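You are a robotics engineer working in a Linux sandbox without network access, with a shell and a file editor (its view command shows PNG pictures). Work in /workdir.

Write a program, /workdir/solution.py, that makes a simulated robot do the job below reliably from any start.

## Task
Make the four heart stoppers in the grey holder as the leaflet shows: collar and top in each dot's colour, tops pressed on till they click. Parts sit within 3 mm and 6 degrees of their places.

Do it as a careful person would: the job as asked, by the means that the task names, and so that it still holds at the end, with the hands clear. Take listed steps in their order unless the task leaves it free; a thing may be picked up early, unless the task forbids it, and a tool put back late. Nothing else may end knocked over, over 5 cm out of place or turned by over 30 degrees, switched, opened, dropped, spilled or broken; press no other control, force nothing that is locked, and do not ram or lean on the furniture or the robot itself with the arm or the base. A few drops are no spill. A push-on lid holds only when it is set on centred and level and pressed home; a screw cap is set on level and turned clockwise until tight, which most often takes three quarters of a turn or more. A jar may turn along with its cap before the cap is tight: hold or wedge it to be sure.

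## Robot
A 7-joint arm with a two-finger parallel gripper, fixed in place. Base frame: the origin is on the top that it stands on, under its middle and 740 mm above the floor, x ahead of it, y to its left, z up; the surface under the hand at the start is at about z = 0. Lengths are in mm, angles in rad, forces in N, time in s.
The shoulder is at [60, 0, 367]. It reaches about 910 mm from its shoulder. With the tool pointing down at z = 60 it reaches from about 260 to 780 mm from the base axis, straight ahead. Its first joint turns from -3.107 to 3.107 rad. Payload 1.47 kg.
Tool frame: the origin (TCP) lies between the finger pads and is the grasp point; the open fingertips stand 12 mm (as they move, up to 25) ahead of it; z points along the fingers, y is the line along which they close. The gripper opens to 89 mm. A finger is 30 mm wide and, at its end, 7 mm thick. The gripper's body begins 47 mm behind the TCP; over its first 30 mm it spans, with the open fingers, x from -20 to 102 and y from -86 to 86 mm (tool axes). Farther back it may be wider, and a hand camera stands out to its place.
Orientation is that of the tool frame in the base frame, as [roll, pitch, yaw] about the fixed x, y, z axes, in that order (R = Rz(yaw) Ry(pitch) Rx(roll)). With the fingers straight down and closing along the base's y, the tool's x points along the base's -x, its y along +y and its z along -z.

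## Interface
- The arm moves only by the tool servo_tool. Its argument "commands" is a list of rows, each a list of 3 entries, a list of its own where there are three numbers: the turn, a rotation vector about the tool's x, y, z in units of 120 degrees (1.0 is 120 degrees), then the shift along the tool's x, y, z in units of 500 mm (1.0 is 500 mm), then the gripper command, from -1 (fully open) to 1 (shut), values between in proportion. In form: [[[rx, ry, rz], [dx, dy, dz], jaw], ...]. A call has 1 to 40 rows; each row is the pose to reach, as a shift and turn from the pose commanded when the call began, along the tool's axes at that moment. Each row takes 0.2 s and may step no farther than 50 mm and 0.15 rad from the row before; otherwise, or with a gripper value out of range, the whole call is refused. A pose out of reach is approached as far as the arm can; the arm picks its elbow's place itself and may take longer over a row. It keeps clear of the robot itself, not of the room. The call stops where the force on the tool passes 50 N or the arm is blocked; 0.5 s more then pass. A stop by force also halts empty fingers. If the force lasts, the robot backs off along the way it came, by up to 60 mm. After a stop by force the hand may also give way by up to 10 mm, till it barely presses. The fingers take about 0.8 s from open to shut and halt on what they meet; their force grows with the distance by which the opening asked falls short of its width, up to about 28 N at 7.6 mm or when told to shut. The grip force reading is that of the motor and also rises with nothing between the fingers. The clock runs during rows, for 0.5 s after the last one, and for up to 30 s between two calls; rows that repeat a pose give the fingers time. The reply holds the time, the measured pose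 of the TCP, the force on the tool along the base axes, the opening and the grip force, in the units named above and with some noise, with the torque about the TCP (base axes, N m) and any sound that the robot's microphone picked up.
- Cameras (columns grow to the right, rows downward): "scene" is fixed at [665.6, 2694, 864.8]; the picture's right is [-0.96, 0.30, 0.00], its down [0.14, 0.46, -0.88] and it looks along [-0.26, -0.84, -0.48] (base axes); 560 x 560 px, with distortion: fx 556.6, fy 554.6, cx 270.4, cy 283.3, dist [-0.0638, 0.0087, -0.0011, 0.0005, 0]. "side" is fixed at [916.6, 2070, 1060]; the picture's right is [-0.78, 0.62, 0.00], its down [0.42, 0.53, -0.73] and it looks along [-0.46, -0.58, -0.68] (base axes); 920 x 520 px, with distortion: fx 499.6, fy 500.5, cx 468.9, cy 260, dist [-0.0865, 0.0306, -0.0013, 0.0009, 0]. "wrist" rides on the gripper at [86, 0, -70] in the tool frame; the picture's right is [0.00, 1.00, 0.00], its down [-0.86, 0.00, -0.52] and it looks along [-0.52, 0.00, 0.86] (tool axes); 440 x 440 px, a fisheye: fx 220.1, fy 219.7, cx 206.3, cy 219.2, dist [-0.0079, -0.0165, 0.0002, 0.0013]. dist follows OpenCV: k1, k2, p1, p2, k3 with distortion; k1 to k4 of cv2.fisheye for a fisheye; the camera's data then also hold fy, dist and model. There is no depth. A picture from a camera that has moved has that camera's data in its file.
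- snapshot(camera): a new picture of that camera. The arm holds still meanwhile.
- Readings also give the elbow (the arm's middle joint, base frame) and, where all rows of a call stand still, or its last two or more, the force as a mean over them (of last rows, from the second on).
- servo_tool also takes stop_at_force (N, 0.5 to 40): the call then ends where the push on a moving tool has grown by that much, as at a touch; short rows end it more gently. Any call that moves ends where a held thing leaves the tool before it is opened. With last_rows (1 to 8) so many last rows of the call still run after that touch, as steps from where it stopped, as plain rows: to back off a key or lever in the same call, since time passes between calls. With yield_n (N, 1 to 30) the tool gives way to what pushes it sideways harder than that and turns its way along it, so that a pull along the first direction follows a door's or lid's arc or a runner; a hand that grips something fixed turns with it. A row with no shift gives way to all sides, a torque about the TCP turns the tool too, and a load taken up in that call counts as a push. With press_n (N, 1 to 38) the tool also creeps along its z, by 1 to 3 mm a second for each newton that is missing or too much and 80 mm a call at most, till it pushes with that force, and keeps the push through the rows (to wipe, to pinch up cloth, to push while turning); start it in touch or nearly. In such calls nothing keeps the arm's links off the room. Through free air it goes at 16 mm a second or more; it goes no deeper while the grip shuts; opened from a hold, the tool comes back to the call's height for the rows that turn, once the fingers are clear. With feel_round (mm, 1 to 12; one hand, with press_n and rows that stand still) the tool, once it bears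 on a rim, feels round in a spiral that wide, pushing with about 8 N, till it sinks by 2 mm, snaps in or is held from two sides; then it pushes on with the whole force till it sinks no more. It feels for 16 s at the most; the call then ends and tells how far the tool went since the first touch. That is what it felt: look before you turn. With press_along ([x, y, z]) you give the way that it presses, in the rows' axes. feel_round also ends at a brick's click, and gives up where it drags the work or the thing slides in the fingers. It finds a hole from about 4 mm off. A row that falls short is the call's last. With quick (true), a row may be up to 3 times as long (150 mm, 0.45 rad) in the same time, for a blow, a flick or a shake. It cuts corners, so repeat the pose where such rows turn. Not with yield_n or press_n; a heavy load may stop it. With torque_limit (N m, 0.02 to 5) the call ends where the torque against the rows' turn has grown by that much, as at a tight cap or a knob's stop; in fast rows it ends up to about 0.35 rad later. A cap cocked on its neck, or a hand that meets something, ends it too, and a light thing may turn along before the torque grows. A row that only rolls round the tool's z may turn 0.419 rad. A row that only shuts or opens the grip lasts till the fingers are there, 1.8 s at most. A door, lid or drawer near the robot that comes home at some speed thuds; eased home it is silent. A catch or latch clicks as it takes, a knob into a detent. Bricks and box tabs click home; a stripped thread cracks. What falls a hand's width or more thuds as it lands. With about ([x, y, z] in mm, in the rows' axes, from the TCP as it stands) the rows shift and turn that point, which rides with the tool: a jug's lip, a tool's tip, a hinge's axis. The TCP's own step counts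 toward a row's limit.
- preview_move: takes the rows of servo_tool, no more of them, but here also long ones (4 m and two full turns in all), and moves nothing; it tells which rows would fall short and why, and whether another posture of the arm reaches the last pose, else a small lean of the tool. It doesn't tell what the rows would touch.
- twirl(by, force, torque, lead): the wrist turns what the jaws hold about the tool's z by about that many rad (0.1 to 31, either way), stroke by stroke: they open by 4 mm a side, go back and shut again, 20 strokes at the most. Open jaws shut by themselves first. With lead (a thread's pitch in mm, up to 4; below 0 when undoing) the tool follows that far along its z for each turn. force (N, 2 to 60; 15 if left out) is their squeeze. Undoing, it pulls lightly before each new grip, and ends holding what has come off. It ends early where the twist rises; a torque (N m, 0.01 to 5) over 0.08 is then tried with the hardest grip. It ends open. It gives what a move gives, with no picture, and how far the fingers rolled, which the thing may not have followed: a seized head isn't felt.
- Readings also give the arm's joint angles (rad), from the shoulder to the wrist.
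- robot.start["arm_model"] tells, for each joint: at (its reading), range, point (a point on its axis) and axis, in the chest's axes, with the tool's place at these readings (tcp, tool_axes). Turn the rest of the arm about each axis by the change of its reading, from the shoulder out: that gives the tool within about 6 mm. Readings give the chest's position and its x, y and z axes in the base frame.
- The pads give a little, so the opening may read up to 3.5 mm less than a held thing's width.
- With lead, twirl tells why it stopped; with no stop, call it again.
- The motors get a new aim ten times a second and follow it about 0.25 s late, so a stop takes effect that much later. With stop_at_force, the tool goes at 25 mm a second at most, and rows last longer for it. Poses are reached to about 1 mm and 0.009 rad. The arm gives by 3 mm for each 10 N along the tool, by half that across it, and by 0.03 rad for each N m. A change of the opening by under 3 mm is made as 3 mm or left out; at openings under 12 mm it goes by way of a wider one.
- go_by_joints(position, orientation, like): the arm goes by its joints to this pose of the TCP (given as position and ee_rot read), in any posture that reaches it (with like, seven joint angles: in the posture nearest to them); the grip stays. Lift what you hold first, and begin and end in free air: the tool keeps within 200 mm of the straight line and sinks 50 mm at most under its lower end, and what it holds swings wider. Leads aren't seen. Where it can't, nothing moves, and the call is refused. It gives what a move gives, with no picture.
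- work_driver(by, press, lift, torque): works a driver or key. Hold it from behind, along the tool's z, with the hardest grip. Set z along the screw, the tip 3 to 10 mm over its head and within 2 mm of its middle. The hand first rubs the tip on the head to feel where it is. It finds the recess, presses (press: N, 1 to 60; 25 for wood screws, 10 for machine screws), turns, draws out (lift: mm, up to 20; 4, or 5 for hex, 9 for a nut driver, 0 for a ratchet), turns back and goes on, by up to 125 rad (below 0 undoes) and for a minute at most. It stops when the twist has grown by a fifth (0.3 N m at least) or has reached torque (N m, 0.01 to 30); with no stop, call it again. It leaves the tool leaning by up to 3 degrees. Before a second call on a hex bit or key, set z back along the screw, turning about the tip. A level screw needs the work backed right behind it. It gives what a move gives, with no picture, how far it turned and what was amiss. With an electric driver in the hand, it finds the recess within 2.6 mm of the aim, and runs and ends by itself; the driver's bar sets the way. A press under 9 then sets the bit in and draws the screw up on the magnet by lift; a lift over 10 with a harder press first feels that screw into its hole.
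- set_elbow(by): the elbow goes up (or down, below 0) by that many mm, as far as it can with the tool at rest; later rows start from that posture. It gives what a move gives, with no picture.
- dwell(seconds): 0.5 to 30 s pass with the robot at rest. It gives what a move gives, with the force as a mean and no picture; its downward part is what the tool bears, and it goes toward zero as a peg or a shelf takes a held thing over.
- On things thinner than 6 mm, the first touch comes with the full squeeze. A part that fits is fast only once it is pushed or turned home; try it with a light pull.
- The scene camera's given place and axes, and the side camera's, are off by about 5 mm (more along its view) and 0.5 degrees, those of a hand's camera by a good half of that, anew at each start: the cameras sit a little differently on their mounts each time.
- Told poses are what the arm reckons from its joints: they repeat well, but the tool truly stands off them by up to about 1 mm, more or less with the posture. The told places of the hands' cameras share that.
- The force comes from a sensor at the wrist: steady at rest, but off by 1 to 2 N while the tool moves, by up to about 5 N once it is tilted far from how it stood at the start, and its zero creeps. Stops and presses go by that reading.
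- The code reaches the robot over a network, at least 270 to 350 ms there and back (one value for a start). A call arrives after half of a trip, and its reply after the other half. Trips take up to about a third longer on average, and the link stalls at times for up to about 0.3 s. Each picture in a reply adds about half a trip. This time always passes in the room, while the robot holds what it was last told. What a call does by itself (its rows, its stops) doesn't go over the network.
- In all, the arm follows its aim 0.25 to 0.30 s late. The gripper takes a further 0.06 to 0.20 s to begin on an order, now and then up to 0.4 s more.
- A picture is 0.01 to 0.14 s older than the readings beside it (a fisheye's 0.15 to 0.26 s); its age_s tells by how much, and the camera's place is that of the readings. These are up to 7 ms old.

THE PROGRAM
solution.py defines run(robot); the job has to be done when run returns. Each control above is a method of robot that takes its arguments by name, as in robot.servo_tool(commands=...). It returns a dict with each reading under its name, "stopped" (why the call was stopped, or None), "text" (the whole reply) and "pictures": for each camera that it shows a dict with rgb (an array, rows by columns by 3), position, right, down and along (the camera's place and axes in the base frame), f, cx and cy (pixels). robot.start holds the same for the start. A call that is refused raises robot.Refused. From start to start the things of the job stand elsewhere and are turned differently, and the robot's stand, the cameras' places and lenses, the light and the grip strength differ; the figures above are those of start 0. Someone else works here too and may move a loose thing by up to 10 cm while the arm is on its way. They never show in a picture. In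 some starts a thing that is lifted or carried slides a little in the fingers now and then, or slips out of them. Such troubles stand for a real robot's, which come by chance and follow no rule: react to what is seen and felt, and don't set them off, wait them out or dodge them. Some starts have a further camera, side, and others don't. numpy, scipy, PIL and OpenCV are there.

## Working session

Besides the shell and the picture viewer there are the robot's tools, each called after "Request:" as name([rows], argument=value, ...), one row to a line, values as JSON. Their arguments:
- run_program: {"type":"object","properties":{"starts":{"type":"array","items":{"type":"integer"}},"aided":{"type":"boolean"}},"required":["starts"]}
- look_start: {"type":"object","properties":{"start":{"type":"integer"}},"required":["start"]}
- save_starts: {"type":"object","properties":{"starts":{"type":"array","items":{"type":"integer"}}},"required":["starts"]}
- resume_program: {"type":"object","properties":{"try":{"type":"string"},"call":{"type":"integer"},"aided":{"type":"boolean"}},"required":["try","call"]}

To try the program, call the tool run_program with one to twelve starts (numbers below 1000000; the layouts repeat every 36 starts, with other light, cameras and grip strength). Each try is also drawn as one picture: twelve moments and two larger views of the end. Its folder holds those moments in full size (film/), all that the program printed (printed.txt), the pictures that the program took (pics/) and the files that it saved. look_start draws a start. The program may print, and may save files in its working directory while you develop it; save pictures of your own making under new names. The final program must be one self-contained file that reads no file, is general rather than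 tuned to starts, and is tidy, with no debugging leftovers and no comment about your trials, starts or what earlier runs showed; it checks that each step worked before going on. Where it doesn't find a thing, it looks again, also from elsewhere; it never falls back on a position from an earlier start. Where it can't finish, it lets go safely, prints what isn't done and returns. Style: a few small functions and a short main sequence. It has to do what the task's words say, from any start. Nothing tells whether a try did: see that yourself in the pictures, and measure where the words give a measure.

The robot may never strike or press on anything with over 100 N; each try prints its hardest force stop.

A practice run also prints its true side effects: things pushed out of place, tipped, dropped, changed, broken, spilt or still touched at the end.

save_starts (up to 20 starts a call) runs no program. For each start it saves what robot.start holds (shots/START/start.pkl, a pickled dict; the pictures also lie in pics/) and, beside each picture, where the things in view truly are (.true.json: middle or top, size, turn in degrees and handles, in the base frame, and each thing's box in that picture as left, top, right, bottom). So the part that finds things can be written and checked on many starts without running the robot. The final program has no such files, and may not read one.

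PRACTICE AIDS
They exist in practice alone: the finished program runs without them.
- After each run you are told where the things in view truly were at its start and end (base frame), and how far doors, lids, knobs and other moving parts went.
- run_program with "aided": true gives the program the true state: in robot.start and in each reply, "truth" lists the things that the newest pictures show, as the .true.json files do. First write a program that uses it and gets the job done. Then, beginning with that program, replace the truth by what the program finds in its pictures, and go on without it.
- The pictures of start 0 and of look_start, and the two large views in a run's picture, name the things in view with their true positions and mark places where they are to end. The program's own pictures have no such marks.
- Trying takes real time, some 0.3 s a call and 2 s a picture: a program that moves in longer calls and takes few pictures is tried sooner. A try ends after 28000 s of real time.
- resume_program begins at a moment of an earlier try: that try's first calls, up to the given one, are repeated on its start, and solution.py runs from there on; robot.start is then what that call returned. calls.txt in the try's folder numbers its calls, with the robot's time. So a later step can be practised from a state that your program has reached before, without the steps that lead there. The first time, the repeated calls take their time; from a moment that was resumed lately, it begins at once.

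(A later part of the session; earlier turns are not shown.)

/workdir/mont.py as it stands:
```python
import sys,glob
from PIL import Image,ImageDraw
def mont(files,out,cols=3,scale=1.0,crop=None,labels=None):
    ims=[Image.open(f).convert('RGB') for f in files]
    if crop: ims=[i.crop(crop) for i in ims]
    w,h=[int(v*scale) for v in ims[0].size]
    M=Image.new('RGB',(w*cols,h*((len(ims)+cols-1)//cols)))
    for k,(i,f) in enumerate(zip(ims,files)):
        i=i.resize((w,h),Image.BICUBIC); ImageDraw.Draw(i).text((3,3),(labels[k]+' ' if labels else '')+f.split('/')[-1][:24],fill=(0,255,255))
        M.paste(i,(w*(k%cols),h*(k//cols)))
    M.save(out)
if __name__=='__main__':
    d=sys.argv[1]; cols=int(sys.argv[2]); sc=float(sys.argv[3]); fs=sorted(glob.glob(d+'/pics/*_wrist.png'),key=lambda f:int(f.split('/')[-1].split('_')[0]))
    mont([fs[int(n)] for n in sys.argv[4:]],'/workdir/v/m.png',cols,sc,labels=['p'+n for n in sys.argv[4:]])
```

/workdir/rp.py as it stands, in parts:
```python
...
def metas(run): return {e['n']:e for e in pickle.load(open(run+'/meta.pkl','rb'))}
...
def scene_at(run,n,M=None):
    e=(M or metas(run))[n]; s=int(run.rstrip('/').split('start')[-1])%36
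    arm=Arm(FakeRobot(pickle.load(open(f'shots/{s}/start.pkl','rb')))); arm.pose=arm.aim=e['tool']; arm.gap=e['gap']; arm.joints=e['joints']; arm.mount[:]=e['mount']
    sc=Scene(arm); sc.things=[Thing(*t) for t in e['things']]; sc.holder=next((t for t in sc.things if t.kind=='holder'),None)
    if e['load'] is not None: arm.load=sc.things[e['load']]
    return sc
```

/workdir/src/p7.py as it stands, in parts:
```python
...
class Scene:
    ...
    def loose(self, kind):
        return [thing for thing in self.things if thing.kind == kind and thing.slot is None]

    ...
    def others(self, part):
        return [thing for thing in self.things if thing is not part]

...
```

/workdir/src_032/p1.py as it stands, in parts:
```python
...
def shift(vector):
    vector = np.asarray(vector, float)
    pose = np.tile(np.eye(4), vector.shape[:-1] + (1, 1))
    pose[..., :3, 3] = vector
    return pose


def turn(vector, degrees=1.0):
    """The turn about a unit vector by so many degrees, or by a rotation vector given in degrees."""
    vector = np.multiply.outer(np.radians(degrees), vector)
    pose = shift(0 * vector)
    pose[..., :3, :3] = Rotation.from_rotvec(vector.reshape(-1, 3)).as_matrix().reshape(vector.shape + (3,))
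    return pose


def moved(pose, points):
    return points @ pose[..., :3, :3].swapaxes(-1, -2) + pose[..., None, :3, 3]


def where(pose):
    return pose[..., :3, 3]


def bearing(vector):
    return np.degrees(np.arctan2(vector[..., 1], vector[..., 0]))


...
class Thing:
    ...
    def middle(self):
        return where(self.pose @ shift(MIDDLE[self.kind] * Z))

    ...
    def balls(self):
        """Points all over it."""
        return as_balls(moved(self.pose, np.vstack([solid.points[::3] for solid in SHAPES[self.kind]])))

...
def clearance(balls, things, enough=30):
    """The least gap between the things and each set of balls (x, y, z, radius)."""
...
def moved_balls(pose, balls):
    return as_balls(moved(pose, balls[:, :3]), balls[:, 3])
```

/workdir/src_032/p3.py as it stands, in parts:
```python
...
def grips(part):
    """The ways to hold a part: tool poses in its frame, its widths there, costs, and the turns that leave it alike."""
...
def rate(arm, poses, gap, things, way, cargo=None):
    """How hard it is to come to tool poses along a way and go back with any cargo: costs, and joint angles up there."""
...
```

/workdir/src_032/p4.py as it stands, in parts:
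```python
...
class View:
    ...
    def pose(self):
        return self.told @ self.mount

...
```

Request:
run_program(starts=[237,221,226,231,244,250], aided=true)

```text
start 237: the program ran to its end; ended at 2941 s after 825 calls; force stops 0; side effects: none; picture: runs/033_start237/film.png
truly, at the start (base frame, mm): stopper holder middle [257.0, 328.0, 20.0], turned -84.0 degrees; steel stopper middle [331.0, 725.0, 36.0], turned 176.0 degrees; red collar middle [365.0, 624.0, 6.0], turned 23.0 degrees; steel stopper middle [142.0, 510.0, 13.0], turned 150.0 degrees; yellow collar middle [161.0, 457.0, 6.0], turned 77.0 degrees; steel stopper middle [495.0, 590.0, 36.0], turned 75.0 degrees; steel stopper middle [219.0, 493.0, 36.0], turned -129.0 degrees; purple collar middle [347.0, 341.0, 6.0], turned -107.0 degrees; red heart top middle [387.0, 277.0, 10.0], turned 175.0 degrees; yellow heart top middle [124.0, 392.0, 21.0], turned -90.0 degrees; teal heart top middle [288.0, 10.0, 10.0], turned -50.0 degrees; purple heart top middle [310.0, 131.0, 26.0], turned 47.0 degrees; drilled block middle [230.0, 590.0, 19.0], turned -93.0 degrees
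truly, at the end (base frame, mm): stopper holder middle [257.0, 328.0, 20.0], turned -84.0 degrees; steel stopper middle [354.0, 711.0, 13.0], turned 165.0 degrees; red collar middle [365.0, 624.0, 6.0], turned 23.0 degrees; steel stopper middle [260.0, 360.0, 42.0], turned -85.0 degrees; yellow collar middle [161.0, 457.0, 6.0], turned 77.0 degrees; steel stopper middle [273.0, 236.0, 42.0], turned -37.0 degrees; teal collar middle [119.0, 394.0, 6.0], turned 47.0 degrees; steel stopper middle [254.0, 421.0, 42.0], turned -123.0 degrees; purple collar middle [347.0, 341.0, 6.0], turned -107.0 degrees; red heart top middle [52.0, 482.0, 25.0], turned -91.0 degrees; yellow heart top middle [372.0, 511.0, 25.0], turned 58.0 degrees; teal heart top middle [308.0, -192.0, 25.0], turned -60.0 degrees; purple heart top middle [85.0, 576.0, 25.0], turned -89.0 degrees; peg board middle [268.0, 115.0, 14.0], turned -90.0 degrees; stopper leaflet middle [531.0, 334.0, 133.0], turned -89.0 degrees
Setback: the stopper left the fingers
Setback: none of the parts needed next can be found and gripped
Setback: none of the parts needed next can be found and gripped
Setback: none of the parts needed next can be found and gripped
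Setback: none of the parts needed next can be found and gripped
Setback: none of the parts needed next can be found and gripped
Setback: none of the parts needed next can be found and gripped
Setback: none of the parts needed next can be found and gripped
Setback: none of the parts needed next can be found and gripped
Setback: none of the parts needed next can be found and gripped
Setback: none of the parts needed next can be found and gripped
Setback: none of the parts needed next can be found and gripped
Not done: stopper at hole 3, collar at hole 1, collar at hole 2, collar at hole 3, collar at hole 4, top at hole 1, top at hole 2, top at hole 3, top at hole 4
real 2717 wait 820 cpu 1707 pics 308 clock 2940.9 MB 520 leaflet still

start 221: the program ran to its end; ended at 1198 s after 506 calls; force stops 0; side effects: none; picture: runs/033_start221/film.png
truly, at the start (base frame, mm): stopper holder middle [423.0, -51.0, 20.0], turned -145.0 degrees; steel stopper middle [652.0, 39.0, 36.0], turned -19.0 degrees; red collar middle [304.0, 19.0, 6.0], turned 115.0 degrees; steel stopper middle [238.0, 117.0, 36.0], turned 103.0 degrees; yellow collar middle [604.0, 170.0, 6.0], turned 51.0 degrees; steel stopper middle [418.0, 170.0, 36.0], turned 102.0 degrees; teal collar middle [589.0, 256.0, 6.0], turned -74.0 degrees; steel stopper middle [522.0, 264.0, 36.0], turned -55.0 degrees; purple collar middle [407.0, 244.0, 6.0], turned 26.0 degrees; red heart top middle [230.0, -252.0, 10.0], turned 150.0 degrees; yellow heart top middle [271.0, 25.0, 15.0], turned -2.0 degrees; teal heart top middle [115.0, -260.0, 10.0], turned -119.0 degrees; purple heart top middle [182.0, -300.0, 10.0], turned 8.0 degrees; drilled block middle [571.0, 86.0,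 19.0], turned -135.0 degrees; stopper leaflet middle [520.0, -209.0, 133.0], turned -137.0 degrees; peg board middle [178.0, -160.0, 14.0], turned -140.0 degrees
truly, at the end (base frame, mm): stopper holder middle [423.0, -51.0, 20.0], turned -145.0 degrees; steel stopper middle [452.0, -37.0, 42.0], turned 17.0 degrees; red collar middle [502.0, -3.0, 60.0], turned 90.0 degrees; steel stopper middle [401.0, -74.0, 42.0], turned 63.0 degrees; yellow collar middle [452.0, -37.0, 60.0], turned -4.0 degrees; steel stopper middle [502.0, -3.0, 42.0], turned 77.0 degrees; teal collar middle [401.0, -74.0, 60.0], turned -129.0 degrees; steel stopper middle [351.0, -108.0, 42.0], turned -108.0 degrees; purple collar middle [351.0, -108.0, 60.0], turned -29.0 degrees; red heart top middle [502.0, -3.0, 91.0], turned -145.0 degrees; yellow heart top middle [452.0, -37.0, 91.0], turned 35.0 degrees; teal heart top middle [401.0, -74.0, 91.0], turned -145.0 degrees; purple heart top middle [351.0, -108.0, 91.0], turned -145.0 degrees; stopper leaflet middle [520.0, -209.0, 133.0], turned -137.0 degrees; drilled block middle [571.0, 86.0, 19.0], turned -135.0 degrees; peg board middle [178.0, -160.0, 14.0], turned -140.0 degrees
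Setback: the purple top left the fingers
All four heart stoppers are made.
real 822 wait 454 cpu 198 pics 150 clock 1197.7 MB 640 leaflet still

start 226: the program ran to its end; ended at 1235 s after 508 calls; force stops 0; side effects: none; picture: runs/033_start226/film.png
truly, at the start (base frame, mm): stopper holder middle [469.0, 33.0, 20.0], turned 134.0 degrees; steel stopper middle [550.0, 174.0, 36.0], turned -134.0 degrees; red collar middle [646.0, 286.0, 6.0], turned -109.0 degrees; steel stopper middle [586.0, 48.0, 36.0], turned 48.0 degrees; yellow collar middle [637.0, 25.0, 6.0], turned -53.0 degrees; steel stopper middle [598.0, 256.0, 36.0], turned 38.0 degrees; teal collar middle [759.0, 242.0, 6.0], turned 120.0 degrees; steel stopper middle [505.0, 374.0, 36.0], turned -11.0 degrees; purple collar middle [529.0, 83.0, 6.0], turned 129.0 degrees; red heart top middle [339.0, -291.0, 10.0], turned -37.0 degrees; yellow heart top middle [310.0, -53.0, 26.0], turned 12.0 degrees; teal heart top middle [464.0, -80.0, 10.0], turned -107.0 degrees; purple heart top middle [441.0, 183.0, 10.0], turned -93.0 degrees; peg board middle [272.0, -19.0, 14.0], turned -120.0 degrees; stopper leaflet middle [656.0, -158.0, 133.0], turned -137.0 degrees
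truly, at the end (base frame, mm): stopper holder middle [469.0, 33.0, 20.0], turned 134.0 degrees; steel stopper middle [529.0, -38.0, 42.0], turned 180.0 degrees; red collar middle [530.0, -39.0, 60.0], turned -170.0 degrees; steel stopper middle [401.0, 97.0, 42.0], turned 47.0 degrees; yellow collar middle [487.0, 7.0, 60.0], turned -83.0 degrees; steel stopper middle [443.0, 52.0, 42.0], turned 22.0 degrees; teal collar middle [443.0, 52.0, 60.0], turned -16.0 degrees; steel stopper middle [487.0, 7.0, 42.0], turned -72.0 degrees; purple collar middle [401.0, 97.0, 60.0], turned 98.0 degrees; red heart top middle [529.0, -38.0, 91.0], turned 134.0 degrees; yellow heart top middle [487.0, 7.0, 91.0], turned -46.0 degrees; teal heart top middle [443.0, 52.0, 91.0], turned -47.0 degrees; purple heart top middle [401.0, 97.0, 91.0], turned 134.0 degrees; peg board middle [272.0, -19.0, 14.0], turned -120.0 degrees; stopper leaflet middle [658.0, -156.0, 133.0], turned -136.0 degrees; drilled block middle [677.0, 122.0, 19.0], turned -135.0 degrees
Setback: the teal top is no longer where it was
All four heart stoppers are made.
real 870 wait 438 cpu 250 pics 149 clock 1235.0 MB 375 leaflet MOVED

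start 231: the program ran to its end; ended at 1304 s after 517 calls; force stops 0; side effects: none; picture: runs/033_start231/film.png
truly, at the start (base frame, mm): stopper holder middle [302.0, 338.0, 20.0], turned -92.0 degrees; steel stopper middle [530.0, 605.0, 36.0], turned -170.0 degrees; red collar middle [201.0, 452.0, 6.0], turned 137.0 degrees; steel stopper middle [384.0, 459.0, 36.0], turned -138.0 degrees; yellow collar middle [300.0, 540.0, 6.0], turned -123.0 degrees; steel stopper middle [367.0, 691.0, 36.0], turned -128.0 degrees; teal collar middle [275.0, 594.0, 6.0], turned 172.0 degrees; steel stopper middle [152.0, 527.0, 36.0], turned 110.0 degrees; purple collar middle [99.0, 471.0, 6.0], turned -117.0 degrees; red heart top middle [411.0, 236.0, 10.0], turned -147.0 degrees; yellow heart top middle [450.0, 91.0, 10.0], turned -107.0 degrees; teal heart top middle [224.0, 137.0, 26.0], turned -52.0 degrees; purple heart top middle [222.0, 367.0, 10.0], turned -172.0 degrees; drilled block middle [393.0, 565.0, 19.0], turned -90.0 degrees
truly, at the end (base frame, mm): stopper holder middle [302.0, 338.0, 20.0], turned -92.0 degrees; steel stopper middle [307.0, 306.0, 42.0], turned 67.0 degrees; red collar middle [313.0, 429.0, 60.0], turned 133.0 degrees; steel stopper middle [305.0, 245.0, 42.0], turned -110.0 degrees; yellow collar middle [310.0, 367.0, 60.0], turned -155.0 degrees; steel stopper middle [313.0, 429.0, 42.0], turned 137.0 degrees; teal collar middle [307.0, 306.0, 60.0], turned 154.0 degrees; steel stopper middle [310.0, 367.0, 42.0], turned 68.0 degrees; purple collar middle [305.0, 246.0, 60.0], turned -164.0 degrees; red heart top middle [313.0, 429.0, 91.0], turned 87.0 degrees; yellow heart top middle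 [310.0, 367.0, 91.0], turned 87.0 degrees; teal heart top middle [307.0, 306.0, 91.0], turned -92.0 degrees; purple heart top middle [305.0, 245.0, 91.0], turned -93.0 degrees; peg board middle [212.0, 101.0, 14.0], turned -110.0 degrees; stopper leaflet middle [582.0, 350.0, 133.0], turned -90.0 degrees
Setback: the stopper left the fingers
Setback: the yellow top left the fingers
All four heart stoppers are made.
real 880 wait 450 cpu 249 pics 158 clock 1303.8 MB 451 leaflet still

start 244: the program ran to its end; ended at 1143 s after 452 calls; force stops 0; side effects: none; picture: runs/033_start244/film.png
truly, at the start (base frame, mm): stopper holder middle [196.0, 400.0, 20.0], turned -2.0 degrees; steel stopper middle [342.0, 322.0, 36.0], turned 40.0 degrees; red collar middle [427.0, 287.0, 6.0], turned 120.0 degrees; steel stopper middle [181.0, 593.0, 36.0], turned 174.0 degrees; yellow collar middle [182.0, 525.0, 6.0], turned -107.0 degrees; steel stopper middle [86.0, 513.0, 36.0], turned -42.0 degrees; teal collar middle [398.0, 691.0, 6.0], turned 169.0 degrees; steel stopper middle [417.0, 402.0, 36.0], turned -3.0 degrees; purple collar middle [251.0, 214.0, 6.0], turned -166.0 degrees; red heart top middle [280.0, -16.0, 18.0], turned 60.0 degrees; yellow heart top middle [313.0, 107.0, 26.0], turned 146.0 degrees; teal heart top middle [431.0, 3.0, 10.0], turned 77.0 degrees; purple heart top middle [448.0, 274.0, 18.0], turned 118.0 degrees
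truly, at the end (base frame, mm): stopper holder middle [196.0, 400.0, 20.0], turned -2.0 degrees; steel stopper middle [288.0, 403.0, 42.0], turned 40.0 degrees; red collar middle [102.0, 409.0, 60.0], turned 134.0 degrees; steel stopper middle [165.0, 407.0, 42.0], turned 157.0 degrees; yellow collar middle [164.0, 408.0, 60.0], turned -124.0 degrees; steel stopper middle [102.0, 409.0, 42.0], turned -46.0 degrees; teal collar middle [226.0, 406.0, 60.0], turned 46.0 degrees; steel stopper middle [226.0, 406.0, 42.0], turned 10.0 degrees; purple collar middle [289.0, 403.0, 60.0], turned -167.0 degrees; red heart top middle [103.0, 409.0, 91.0], turned 178.0 degrees; yellow heart top middle [165.0, 407.0, 91.0], turned -2.0 degrees; teal heart top middle [226.0, 406.0, 91.0], turned 179.0 degrees; purple heart top middle [288.0, 403.0, 91.0], turned -2.0 degrees; peg board middle [291.0, 75.0, 14.0], turned -122.0 degrees; stopper leaflet middle [584.0, 335.0, 133.0], turned -90.0 degrees; drilled block middle [393.0, 565.0, 19.0], turned -90.0 degrees
All four heart stoppers are made.
real 807 wait 412 cpu 224 pics 129 clock 1142.9 MB 435 leaflet still

start 250: the program ran to its end; ended at 968 s after 412 calls; force stops 0; side effects: none; picture: runs/033_start250/film.png
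truly, at the start (base frame, mm): stopper holder middle [214.0, 285.0, 20.0], turned -102.0 degrees; steel stopper middle [93.0, 492.0, 36.0], turned -137.0 degrees; red collar middle [258.0, 663.0, 6.0], turned 147.0 degrees; steel stopper middle [179.0, 500.0, 36.0], turned -143.0 degrees; yellow collar middle [326.0, 221.0, 6.0], turned 5.0 degrees; steel stopper middle [237.0, 479.0, 36.0], turned 168.0 degrees; teal collar middle [200.0, 588.0, 6.0], turned -174.0 degrees; steel stopper middle [83.0, 418.0, 36.0], turned 39.0 degrees; purple collar middle [463.0, 605.0, 6.0], turned 6.0 degrees; red heart top middle [357.0, 41.0, 25.0], turned -53.0 degrees; yellow heart top middle [314.0, -53.0, 10.0], turned 0.0 degrees; teal heart top middle [287.0, 17.0, 26.0], turned -144.0 degrees; purple heart top middle [328.0, 197.0, 18.0], turned -24.0 degrees; drilled block middle [343.0, 515.0, 19.0], turned -90.0 degrees; stopper leaflet middle [520.0, 281.0, 133.0], turned -93.0 degrees; peg board middle [286.0, 69.0, 14.0], turned -92.0 degrees
truly, at the end (base frame, mm): stopper holder middle [214.0, 285.0, 20.0], turned -102.0 degrees; steel stopper middle [201.0, 193.0, 42.0], turned -177.0 degrees; red collar middle [240.0, 374.0, 60.0], turned 75.0 degrees; steel stopper middle [214.0, 253.0, 42.0], turned -156.0 degrees; yellow collar middle [227.0, 313.0, 60.0], turned 23.0 degrees; steel stopper middle [227.0, 313.0, 42.0], turned -175.0 degrees; teal collar middle [214.0, 253.0, 60.0], turned 129.0 degrees; steel stopper middle [240.0, 373.0, 42.0], turned 26.0 degrees; purple collar middle [201.0, 194.0, 60.0], turned -111.0 degrees; red heart top middle [240.0, 373.0, 91.0], turned -102.0 degrees; yellow heart top middle [227.0, 313.0, 91.0], turned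 -102.0 degrees; teal heart top middle [214.0, 253.0, 91.0], turned -102.0 degrees; purple heart top middle [201.0, 193.0, 91.0], turned -102.0 degrees; stopper leaflet middle [520.0, 281.0, 133.0], turned -93.0 degrees; drilled block middle [343.0, 515.0, 19.0], turned -90.0 degrees; peg board middle [286.0, 69.0, 14.0], turned -92.0 degrees
All four heart stoppers are made.
real 682 wait 409 cpu 138 pics 118 clock 967.7 MB 484 leaflet still
```

```bash
cd /workdir && grep -E "SETBACK|TRUTH|PICK|SET DOWN|find stopper|survey done|servo|go_by" runs/033_start237/log.txt | cut -c1-200 | head -50; echo; grep -B8 -A3 "TRUTH moved stopper leaflet" runs/033_start226/log.txt | cut -c1-200; cat src/p2.py src/p3.py
```

```text
[135s p23]   find stopper None ['[143.2 510.4  13.1] l77 0.90', '[219.6 493.7  36. ] l0 0.73', '[331.3 726.8  36. ] l0 0.67', '[495.3 590.1  36. ] l0 0.55']
[135s p23] survey done: spots 161 clutter [[280, 896], [172, 896], [668, -772], [192, -800], [256, -620], [-184, 796], [-276, 896], [-84, -592]] mount [1.6 0.5 0.8] ('red', 'yellow', 'teal', 'purple')
[135s p23] PICK stopper [139.8 506.9  14.2] cost 8.4 width 26/44 tilt 3 [ 1.3  0.5  0.1  2.  -0.1  0.7 -2.5]
[205s p28] PICK stopper [219.6 493.7  41. ] cost 1.9 width 26/44 tilt 0 [ 1.4  0.4 -0.1  2.   0.1  0.7  2.5]
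[252s p33] PICK stopper [331.3 726.8  41. ] cost 3.3 width 26/44 tilt 20 [ 1.2  1.  -0.1  1.2  0.3  0.7  2.6]
[273s p35]     servo_tool call 105 [331.4, 703.9, 133.6] F [0.0, -0.4, -0.2] gap 0.0 stopped in row 9: the held thing left the tool; the commanded pose is  []
[273s p35] SETBACK the stopper left the fingers
[446s p60]   find stopper None ['[354.1 711.5  13.1] l77 0.98', '[495.  589.9  36. ] l0 0.70']
[446s p60] survey done: spots 167 clutter [[280, 896], [184, 896], [-180, 816], [-180, 600]] mount [1.6 0.5 0.8] ('red', 'yellow', 'teal', 'purple')
[446s p60] PICK stopper [495.  589.9  41. ] cost 6.8 width 26/44 tilt 50 [ 1.2  1.1 -0.   1.1 -1.   1.2 -1.2]
[531s p69] PICK purple top [309.9 132.5  25.7] cost 4.6 width 48/66 tilt 43 [ 0.   0.3 -0.1  2.3  0.5  1.2  0.3]
[572s p71] SET DOWN [ 84. 576.   0.] lean 0 tool tilt 50
[582s p72]     servo_tool call 208 [103.7, 576.0, 39.0] F [0.8, -0.1, 0.9] gap 47.7 stopped in row 20: t []
[596s p75] PICK yellow top [124.9 392.9  20.2] cost 4.2 width 48/66 tilt 30 [ 1.6  0.2  0.1  2.4 -0.8  0.8 -0.7]
[631s p77] SET DOWN [372. 512.   0.] lean 0 tool tilt 60
[640s p78]     servo_tool call 230 [355.3, 522.1, 44.7] F [-0.3, -0.2, 0.1] gap 47.7 stopped in row 13: t []
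[656s p81] PICK red top [386.4 277.8  10.5] cost 7.8 width 48/58 tilt 33 [ 0.9  0.7  0.   1.7 -0.3  1.3 -0.4]
[693s p83] SET DOWN [ 52. 480.   0.] lean 0 tool tilt 60
[702s p84]     servo_tool call 252 [75.1, 479.9, 39.9] F [0.2, -0.3, 0.9] gap 47.7 stopped in row 18: t []
[718s p87] PICK teal top [288.9  11.7  10.3] cost 10.4 width 49/67 tilt 32 [-0.2  0.1 -0.1  2.6  0.4  0.9  0.2]
[747s p89] SET DOWN [372.  -39.5  11.3] lean 93 tool tilt 30
[756s p90]     servo_tool call 272 [375.3, -65.4, 30.6] F [0.4, -0.6, 0.3] gap 49.6 stopped in row 19: t []
[772s p93] PICK teal top [373.5 -63.4   9.5] cost 5.1 width 48/66 tilt 34 [-0.5  0.3 -0.1  2.4  0.6  1.   0.4]
[810s p95] SET DOWN [ 308. -192.    0.] lean 0 tool tilt 60
[819s p96]     servo_tool call 295 [324.9, -182.1, 36.9] F [-0.2, 0.3, 0.8] gap 47.7 stopped in row 20: t []
[824s p97] SETBACK none of the parts needed next can be found and gripped
[974s p115]   find stopper None ['[354.7 711.6  13.1] l77 0.74']
[974s p115] survey done: spots 134 clutter [[276, 896], [172, 896], [-160, 896], [-252, 896], [-192, 812]] mount [1.6 0.5 0.8] ('red', 'yellow', 'teal', 'purple')
[974s p115] SETBACK none of the parts needed next can be found and gripped
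[1150s p135]   find stopper None ['[354.7 711.3  13.1] l77 0.72']
[1150s p135] survey done: spots 135 clutter [[284, 896], [180, 896], [-184, 824], [-180, 212], [-188, 356], [-168, 688]] mount [1.6 0.5 0.8] ('red', 'yellow', 'teal', 'purple')
[1150s p135] SETBACK none of the parts needed next can be found and gripped
[1297s p153]   find stopper None ['[354.2 711.6  13.1] l77 0.76']
[1297s p153] survey done: spots 132 clutter [[276, 896], [172, 896], [-220, 800], [-300, 896]] mount [1.6 0.5 0.8] ('red', 'yellow', 'teal', 'purple')
[1297s p153] SETBACK none of the parts needed next can be found and gripped
[1477s p172]   find stopper None []
[1477s p172] survey done: spots 134 clutter [[280, 896], [184, 896], [-184, 896], [-188, 804], [-180, 688], [-188, 640]] mount [1.6 0.5 0.8] ('red', 'yellow', 'teal', 'purple')
[1477s p172] SETBACK none of the parts needed next can be found and gripped
[1727s p195]   find stopper None []
[1727s p195] survey done: spots 135 clutter [[276, 896], [176, 896], [-188, 836], [-300, 896], [-172, 756]] mount [1.6 0.5 0.8] ('red', 'yellow', 'teal', 'purple')
[1727s p195] SETBACK none of the parts needed next can be found and gripped
[1962s p218]   find stopper None []
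[1962s p218] survey done: spots 137 clutter [[280, 896], [184, 896], [-180, 836], [-168, 540]] mount [1.6 0.5 0.8] ('red', 'yellow', 'teal', 'purple')
[1962s p218] SETBACK none of the parts needed next can be found and gripped
[2183s p239]   find stopper None ['[354.8 711.6  13.1] l77 0.62']
[2183s p239] survey done: spots 135 clutter [[276, 896], [176, 896], [-192, 844], [-168, 748]] mount [1.6 0.5 0.8] ('red', 'yellow', 'teal', 'purple')
[2183s p239] SETBACK none of the parts needed next can be found and gripped
[2414s p261]   find stopper None ['[354.3 711.5  13.1] l77 0.66']
[2414s p261] survey done: spots 136 clutter [[280, 896], [176, 896], [-180, 800], [-172, 208], [-172, 592], [-164, 672]] mount [1.6 0.5 0.8] ('red', 'yellow', 'teal', 'purple')
[2414s p261] SETBACK none of the parts needed next can be found and gripped

[1145s p137]   threaded 3.3 [-1.4 -0.4]
[1148s p137]     servo_tool call 463 [443.7, 52.3, 112.1] F [1.6, -1.4, 1.3] gap 17.9 stopped in row 13: t ['heard: snap']
[1155s p138]   refit teal top [445.1  51.5  90.5] lean 0 sure 0.71/159 ERR [ 2.1 -0.5 -0.5] tilt 0 dyaw 1 by [ 0.6 -1.7  0. ]
[1164s p140]   find top red ['[ 435.4 -318.9   24.5] l0 0.96']
[1164s p140]   study red top [ 435.5 -318.9   24.5] lean 0 sure 1.03/623 ERR [ 1.5  1.1 -0.5] tilt 0 dyaw -0
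[1164s p140] PICK red top [ 435.5 -318.9   24.5] cost 5.4 width 18/36 tilt 10 [-0.7  0.5 -0.   1.9  0.1  0.9  0.3]
[1173s p141]   refit red top [ 435.5 -318.    24.5] lean 0 sure 1.11/173 ERR [ 1.5  2.  -0.5] tilt 0 dyaw -0 by [0.1 0.9 0. ]
[1173s p141]   refit red top [ 435.7 -318.7   24.5] lean 0 sure 1.07/628 ERR [ 1.7  1.3 -0.5] tilt 0 dyaw 0 by [ 0.1 -0.7  0. ]
[1177s p142]    TRUTH moved stopper leaflet [656.0, -158.0, 133.0] -> [658.0, -156.0, 133.0] 0
[1177s p142]   refit red top [ 435.7 -318.5   24.5] lean 0 sure 1.21/205 ERR [ 1.7  1.5 -0.5] tilt 0 dyaw 0 by [0.  0.2 0. ]
[1177s p142]   refit red top [ 435.6 -318.6   24.5] lean 0 sure 1.17/836 ERR [ 1.6  1.4 -0.5] tilt 0 dyaw 0 by [-0.  -0.1  0. ]
[1188s p142]   gap 17.9


# ---------------------------------------------------------------- the arm

SHOULDER, CAMERA = np.array([60.0, 0, 0]), np.array([86.0, 0, -70])
HAND = np.vstack([grid([0], (-22, 22), (-102, -128), [42]), grid([0], [0], (-170, -205, -240, -275), [52]),
                  [[0, 0, -62, 16], [84, 0, -72, 25], [55, 0, -95, 30]]])


def fingertip(gap):
    """How far the fingertips stand ahead of the TCP at an opening."""
    return np.sqrt(55 ** 2 - (gap / 2 - 9) ** 2) - 30.1


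def finger_balls(gap):
    """Points on the two fingers and balls round their knuckles, in the tool frame."""
    profile = [(0, 0), (7, 0), (13.5, 12), (13.5, 25), (13.5, 37), (0, 12), (0, 25)]
    balls = [(x, out, back, 0) for x in np.linspace(-15, 15, 5) for out, back in profile]
    balls += [(x, out, back, 15) for x in (-5, 5) for out, back in [(12, 50), (26, 62), (30 - gap / 4, 88)]]
    balls = np.array(balls) * [1, 1, -1, 1] + [0, gap / 2, fingertip(gap), 0]
    return np.vstack([balls, balls * [1, -1, 1, 1]])


class Kinematics:
    """Tool poses from joint angles and back, from the arm's own model."""

    def __init__(self, start):
        model, chest = start["arm_model"], shift(start["chest position"])
        chest[:3, :3] = np.transpose(start["chest axes"])
        self.zero = np.array(model["at"])
        self.low, self.high = (np.array(model["range"]) + [0.1, -0.1]).T
        self.points = moved(chest, np.array(model["point"]))
        self.axes = np.array(model["axis"]) @ chest[:3, :3].T
        self.axes /= norm(self.axes, axis=1, keepdims=True)
        self.twists = np.zeros((7, 4, 4))
        self.twists[:, :3, :3] = np.cross(np.eye(3), self.axes[:, None])
        self.twists[:, :3, 3] = np.cross(self.points, self.axes)
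        self.tool = chest @ shift(model["tcp"])
        self.tool[:3, :3] = Rotation.from_matrix(chest[:3, :3] @ np.transpose(model["tool_axes"])).as_matrix()

    def forward(self, joints):
        """The tool's poses, and a point on and the direction of each joint's axis."""
        pose, points, axes = np.eye(4), [], []
        angles = (joints - self.zero).T[..., None, None]
        for angle, twist, point, axis in zip(angles, self.twists, self.points, self.axes):
            pose = pose @ (np.eye(4) + np.sin(angle) * twist + (1 - np.cos(angle)) * (twist @ twist))
            points.append(pose[:, :3, :3] @ point + where(pose))
            axes.append(pose[:, :3, :3] @ axis)
        return pose @ self.tool, np.stack(points, 1), np.stack(axes, 1)

    def seed(self, goals, roll):
        """Elbow-up postures to start a search from, with the forearm rolled by so much."""
        joints = np.tile([0, 0.4, 0, 2.0, roll, 0.7, 0], (len(goals), 1))
        joints[:, 0] = np.radians(bearing(where(goals @ shift(-240 * Z)) - SHOULDER))
        rest = inv(self.forward(joints)[0]) @ goals
        joints[:, 6] = np.arctan2(rest[:, 1, 0] - rest[:, 0, 1], rest[:, 0, 0] + rest[:, 1, 1])
        return joints

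    def inverse(self, goals, joints, steps=25):
        """Joint angles for the goals near the given ones, and whether they reach them."""
        for step in range(steps):
            pose, points, axes = self.forward(joints)
            rest = Rotation.from_matrix(goals[:, :3, :3] @ pose[:, :3, :3].swapaxes(1, 2)).as_rotvec()
            error = np.hstack([(where(goals) - where(pose)) / 250, rest])
            slopes = np.concatenate([np.cross(axes, where(pose)[:, None] - points) / 250, axes], 2)
            pull = -joints * [0, 0, 0.3, 0, 0.02, 0, 0.02] * (step < steps - 8)
            wanted = error - np.einsum("nji,nj->ni", slopes, pull)
            damped = slopes.swapaxes(1, 2) @ slopes + 1e-3 * np.eye(6)
            change = pull + (slopes @ np.linalg.solve(damped, wanted[..., None]))[..., 0]
            change /= np.maximum(1, 2 * abs(change).max(1, keepdims=True))
            joints = np.clip(joints + change, self.low, self.high)
        return joints, norm(error, axis=1) < 0.005

    def balls(self, joints):
        """Balls round the wrist joint, the forearm, the elbow and the upper arm."""
        _, points, axes = self.forward(joints)
        wrist, elbow = points[:, 5], points[:, 3]
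        centres = [wrist + side * axes[:, 5] for side in (-30, 30)]
        centres += [wrist - back * axes[:, 4] for back in (60, 120, 190)]
        return as_balls(np.stack(centres + [elbow, elbow - 80 * axes[:, 2]], 1), 60)


# ---------------------------------------------------------------- choosing grips and ways

SPINS = turn(Z, np.arange(0, 360, 15))
FLIPS = turn(Z, np.array([0, 180]))
HOVER = 95


def tool_in_grip(tilt, low, width):
    """The tool's pose for jaws that close along y on a line rising from the origin, their lowest corner at z = low."""
    side = 1 if tilt >= 0 else -1
    corner = [side * max(15 - abs(tilt) / 3, -10), 0, low]
    return shift(corner) @ DOWN @ turn(Y, tilt) @ shift([15 * side, 0, -fingertip(width)])


def grips(part):
    """The ways to hold a part: tool poses in its frame, its widths there, costs, and the turns that leave it alike."""
    if part.kind == "top" and abs(part.pose[2, 1]) < 0.5 and lean(part.pose) < 110:
        lines = [(shift(19 * Z), 18, 0), *[(shift([x, 0, 25]), 18, 4) for x in (-13, 13)]]
        lines, spins = lines + [(shift(22 * Z) @ turn(Z, 90), 48, 3)], FLIPS
    elif part.upright:
        lines = [(shift(33.5 * Z), 26, 0), (shift(49 * Z), 8, 4)] if part.kind == "stopper" else [(np.eye(4), 30, 0)]
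        spins = SPINS
    elif part.kind == "top":
        flat = turn(X, -90 * np.sign(part.pose[2, 1])) @ shift(-9 * Z)
        lines = [(shift(z * Z) @ turn(Y, 90), 48, abs(z - 34.5) / 10) for z in (29.5, 34.5, 39.5)]
        lines += [(shift(24.5 * Z), 49, 0)]
        lines += [(shift([3 * side, 0, 23.5]) @ turn(Y, 31 * side), 54, 4) for side in (-1, 1)]
        lines, spins = [(line @ flat @ flip, width, cost) for line, width, cost in lines for flip in FLIPS], FLIPS[:1]
    else:
        radius = 13 if part.kind == "stopper" else 15
        flat = shift(MIDDLE[part.kind] * Z) @ turn(Z, bearing(part.pose[2, :2])) @ turn(Y, 90) @ shift(-radius * Z)
        lines, spins = [(flat @ flip, 2 * radius, 0) for flip in FLIPS], FLIPS[:1]
    lows = (1.5, 5) if part.kind != "collar" else (1.5, 3)
    found = [(line @ tool_in_grip(tilt, low, width), width, cost + (low - 1.5) / 8)
             for line, width, cost in lines for tilt in range(-70, 71, 10) for low in lows]
    return *map(np.array, zip(*found)), spins


def way_back(poses, rise):
    """The poses drawn back from a grip: 15 mm straight up, then on along the tool, but steeply."""
    back = -poses[..., :3, 2] * [1, 1, 0]
    back = back / np.maximum(1, norm(back, axis=-1, keepdims=True) / 0.6) + Z
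    return shift(min(rise, 15) * Z + max(rise - 15, 0) * back) @ poses


def straight_up(poses, rise):
    return shift(rise * Z) @ poses


def crowding(gap):
    return np.where(gap > 0, 6 * np.exp(-np.maximum(gap, 0) / 4), np.inf)


def postures(arm, poses, above, things):
    """The best posture for each pose that leads on to the one above it: its cost, and its joint angles up there."""
    model, count = arm.model, len(poses)
    seeds = np.vstack([model.seed(poses, roll) for roll in (0, -1.6, 1.6)])
    joints, reached = model.inverse(np.tile(poses, (3, 1, 1)), seeds)
    upper, reached_above = model.inverse(np.tile(above, (3, 1, 1)), joints, steps=10)
    balls = model.balls(joints)
    gap = np.minimum(clearance(balls, things), (balls[..., 2] - balls[..., 3]).min(1))
    slack = np.minimum(np.minimum(joints, upper) - model.low, model.high - np.maximum(joints, upper)).min(1)
    awkward = 2 * np.exp(-np.array([slack / 0.12, joints[:, 3] / 0.4, abs(joints[:, 5]) / 0.2])).sum(0)
    twisted = 6 * joints[:, 2] ** 2 + abs(joints[:, 4]) / 8 + (joints[:, 5] < 0)
    cost = crowding(gap) + awkward + twisted + abs(upper - joints).max(1) ** 2 + abs(upper - arm.joints).max(1) / 10
    cost += sum(8 * np.exp(-(norm(upper - failed, axis=1) / 0.4) ** 2) for failed in arm.failures)
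    best = np.where(reached & reached_above & (abs(joints[:, 2]) < 0.7), cost, np.inf).reshape(3, count)
    pick = best.argmin(0) * count + np.arange(count)
    return best.min(0), upper[pick]


def rate(arm, poses, gap, things, way, cargo=None):
    """How hard it is to come to tool poses along a way and go back with any cargo: costs, and joint angles up there."""
    balls = np.vstack([finger_balls(gap), HAND])
    cost, joints = lean(poses @ DOWN) / 30, np.zeros((len(poses), 7))
    cost[moved_balls(poses, balls).dot([0, 0, 1, -1]).min(1) < 0.5] = np.inf
    least = np.full(len(poses), np.inf)
    for rise, spare in ((0, 5), (6, 0), (18, 0), (40, 0), (65, 0), (HOVER, 0)):
        live = np.isfinite(cost)
        raised = way(poses[live], rise)
        gaps = clearance(moved_balls(raised, balls), things)
        if cargo and rise > 15:
            gaps = np.minimum(gaps, clearance(moved_balls(raised @ inv(poses[live]), cargo.balls), things) + 4)
        least[live] = np.minimum(least[live], gaps + spare)
        cost[np.flatnonzero(live)[gaps < 0]] = np.inf
    cost += crowding(least)
    live = np.isfinite(cost)
    if live.any():
        extra, joints[live] = postures(arm, poses[live], way(poses[live], HOVER), things)
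        cost[live] += extra
    return cost, joints


@dataclass
class Grip:
    """A way to take a part: the tool's pose in the part's frame, the posture above it, and how the part then lay."""
    cost: float
    hold: np.ndarray
    width: float
    opening: float
    joints: np.ndarray
    taken: np.ndarray


def choose_grip(arm, part, goals, goal_costs, things):
    """The best grip on a part with which it can also be put at one of the goal poses, or None."""
    holds, widths, costs, spins = grips(part)
    others = [thing for thing in things if thing is not part]
    found = []
    for width, (play, extra) in itertools.product(np.unique(widths), [(18, 0), (10, 1)]):
        styles = np.flatnonzero(widths == width)
        poses = (part.pose @ spins[:, None] @ holds[styles]).reshape(-1, 4, 4)
        cost, joints = rate(arm, poses, width + play, others, way_back, part)
        for column, style in enumerate(styles):
            best = cost[column::len(styles)].argmin()
            index = best * len(styles) + column
            total, hold = cost[index] + costs[style] + extra, spins[best] @ holds[style]
            found.append((style, Grip(total, hold, width, width + play, joints[index], part.pose)))
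    best, placing = None, {}
    for style, grip in sorted(found, key=lambda entry: entry[1].cost):
        if not grip.cost < (best.cost if best else np.inf):
            break
        if style not in placing:
            placing[style] = choose_goal(arm, holds[style], grip.width, goals, goal_costs, others)[0]
        grip.cost += placing[style]
        if grip.cost < (best.cost if best else np.inf):
            best = grip
    return best


def choose_goal(arm, hold, width, goals, goal_costs, things):
    """The best of the goal poses for a part held so: its cost, its number, and the joint angles above it."""
    cost, joints = rate(arm, goals @ hold, width + 10, things, straight_up)
    best = (cost + goal_costs).argmin()
    return cost[best] + goal_costs[best], best, joints[best]
```

```bash
cd /workdir && export OMP_NUM_THREADS=1 OPENBLAS_NUM_THREADS=1 && grep -E "leaflet|SET DOWN" runs/033_start226/log.txt | cut -c1-170; cat > t73.py <<'E'
from rp import *
np.set_printoptions(precision=2,suppress=True,linewidth=200)
run='runs/033_start226'; M=metas(run)
for n in (141,142):
    sc=scene_at(run,n,M); lf=sc.loose('leaflet')[0]; a=sc.arm
    print(n,'leaflet',where(lf.pose),bearing(lf.pose[:3,0]),'centre',where(lf.pose@shift(95*Y)),'tool',where(a.pose),a.pose[:3,0],a.pose[:3,2])
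    b=moved_balls(a.pose,a.balls()); g=clearance(b[:,None],[lf],80); i=np.argsort(g)[:3]; print(g[i],a.balls()[i],moved(inv(lf.pose),b[i,:3]))
    b=a.model.balls(a.joints[None])[0]; g=clearance(b[:,None],[lf],80); print(g)
run='runs/033_start237'; M=metas(run); sc=scene_at(run,97,M); a=sc.arm
st=sc.loose('stopper')[0]; print(st.middle,st.pose[:3,2],[(str(t),t.middle[:2].round()) for t in sc.things if norm(t.middle-st.middle)<260])
holds,widths,costs,spins=grips(st)
for things in (sc.others(st),[]):
    c,j=rate(a,st.pose@holds,44,things,way_back,st); print(c)
for roll in (-30,-20,-10,10,20,30):
    ax=st.pose[:3,2]*[1,1,0]; ax/=norm(ax)
    P=shift(st.middle+12*Z)@turn(ax,roll)@shift(-st.middle)@st.pose@holds
    print(roll,rate(a,P,44,sc.others(st),way_back,st)[0][::2])
E
python t73.py; python mont.py runs/033_start226 2 1.3 141 142
```

```text
[29s p10]   find leaflet None ['[593.3 -89.6   0. ] l0 0.50']
[63s p18]   refit leaflet [592.4 -87.2   0. ] lean 0 sure 0.41/2957 by [-0.9  2.4  0. ]
[390s p48] SET DOWN [532. 288.   0.] lean 0 tool tilt 50
[441s p54] SET DOWN [549.3 366.7  11.3] lean 93 tool tilt 10
[502s p60] SET DOWN [532. 192.   0.] lean 0 tool tilt 60
[572s p74]   find leaflet None ['[590.9 -86.8   0. ] l0 0.51']
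[605s p83]   refit leaflet [591.5 -86.8   0. ] lean 0 sure 0.41/3163 by [ 0.6 -0.   0. ]
[700s p89] SET DOWN [468. 224.   0.] lean 0 tool tilt 70
[766s p95] SET DOWN [ 436. -320.    0.] lean 0 tool tilt 50
[1177s p142]    TRUTH moved stopper leaflet [656.0, -158.0, 133.0] -> [658.0, -156.0, 133.0] 0
141 leaflet [591.49 -86.79   0.  ] -136.28712502897073 centre [ 657.14 -155.46    0.  ] tool [ 443.3 -332.1  142.9] [ 0.49 -0.86 -0.18] [-0.09  0.15 -0.98]
[2.57 4.51 6.15] [[  84.      0.    -72.     25.  ]
 [   0.    -22.   -102.     42.  ]
 [  -5.    -44.05  -37.85   15.  ]] [[299.53 167.43 199.08]
 [259.19  97.69 243.22]
 [234.15  87.3  180.84]]
[80. 80. 80. 80. 80. 80. 80.]
142 leaflet [591.49 -86.79   0.  ] -136.28712502897073 centre [ 657.14 -155.46    0.  ] tool [ 439.5 -324.8   97.8] [ 0.49 -0.85 -0.17] [-0.09  0.15 -0.98]
[1.81 2.79 3.79] [[   0.    -22.   -102.     42.  ]
 [   0.    -22.   -128.     42.  ]
 [  -5.    -44.05  -37.85   15.  ]] [[256.81  89.54 198.16]
 [257.79  93.96 223.77]
 [231.79  79.06 135.79]]
[80. 80. 80. 80. 80. 80. 80.]
[359.   711.13  14.22] [ 0.97 -0.08  0.22] [('block', array([231., 591.])), ('red collar', array([365., 625.])), ('stopper', array([359., 711.])), ('clutter', array([280., 896.])), ('clutter', array([184., 896.])), ('yellow top', array([371., 512.]))]
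[inf inf inf inf inf inf inf inf inf inf inf inf inf inf inf inf inf inf inf inf inf inf inf inf inf inf inf inf inf inf inf inf inf inf inf inf inf inf inf inf inf inf inf inf inf inf inf inf inf
 inf inf inf inf inf inf inf inf inf inf inf]
[inf inf inf inf inf inf inf inf inf inf inf inf inf inf inf inf inf inf inf inf inf inf inf inf inf inf inf inf inf inf inf inf inf inf inf inf inf inf inf inf inf inf inf inf inf inf inf inf inf
 inf inf inf inf inf inf inf inf inf inf inf]
-30 [inf inf inf inf inf inf inf inf inf inf inf inf inf inf inf inf inf inf inf inf inf inf inf inf inf inf inf inf inf inf]
-20 [inf inf inf inf inf inf inf inf inf inf inf inf inf inf inf inf inf inf inf inf inf inf inf inf inf inf inf inf inf inf]
-10 [inf inf inf inf inf inf inf inf inf inf inf inf inf inf inf inf inf inf inf inf inf inf inf inf inf inf inf inf inf inf]
10 [ inf  inf  inf  inf  inf  inf  inf 1.52 1.59 1.95 2.51  inf  inf  inf  inf  inf  inf  inf  inf 2.74 2.21 1.88 1.82  inf  inf  inf  inf  inf  inf  inf]
20 [ inf  inf  inf  inf  inf 1.38 1.28 1.43 1.67 1.94 2.26 2.74  inf  inf  inf  inf  inf  inf  inf 2.45 2.14 1.93 1.74 1.61 1.74  inf  inf  inf  inf  inf]
30 [ inf  inf  inf 3.01 1.86 1.79 2.09  inf 2.42 2.4  2.77 3.59  inf  inf  inf  inf  inf  inf  inf 2.69 2.46 2.52  inf 2.59 2.45 2.42 3.83  inf  inf  inf]
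```

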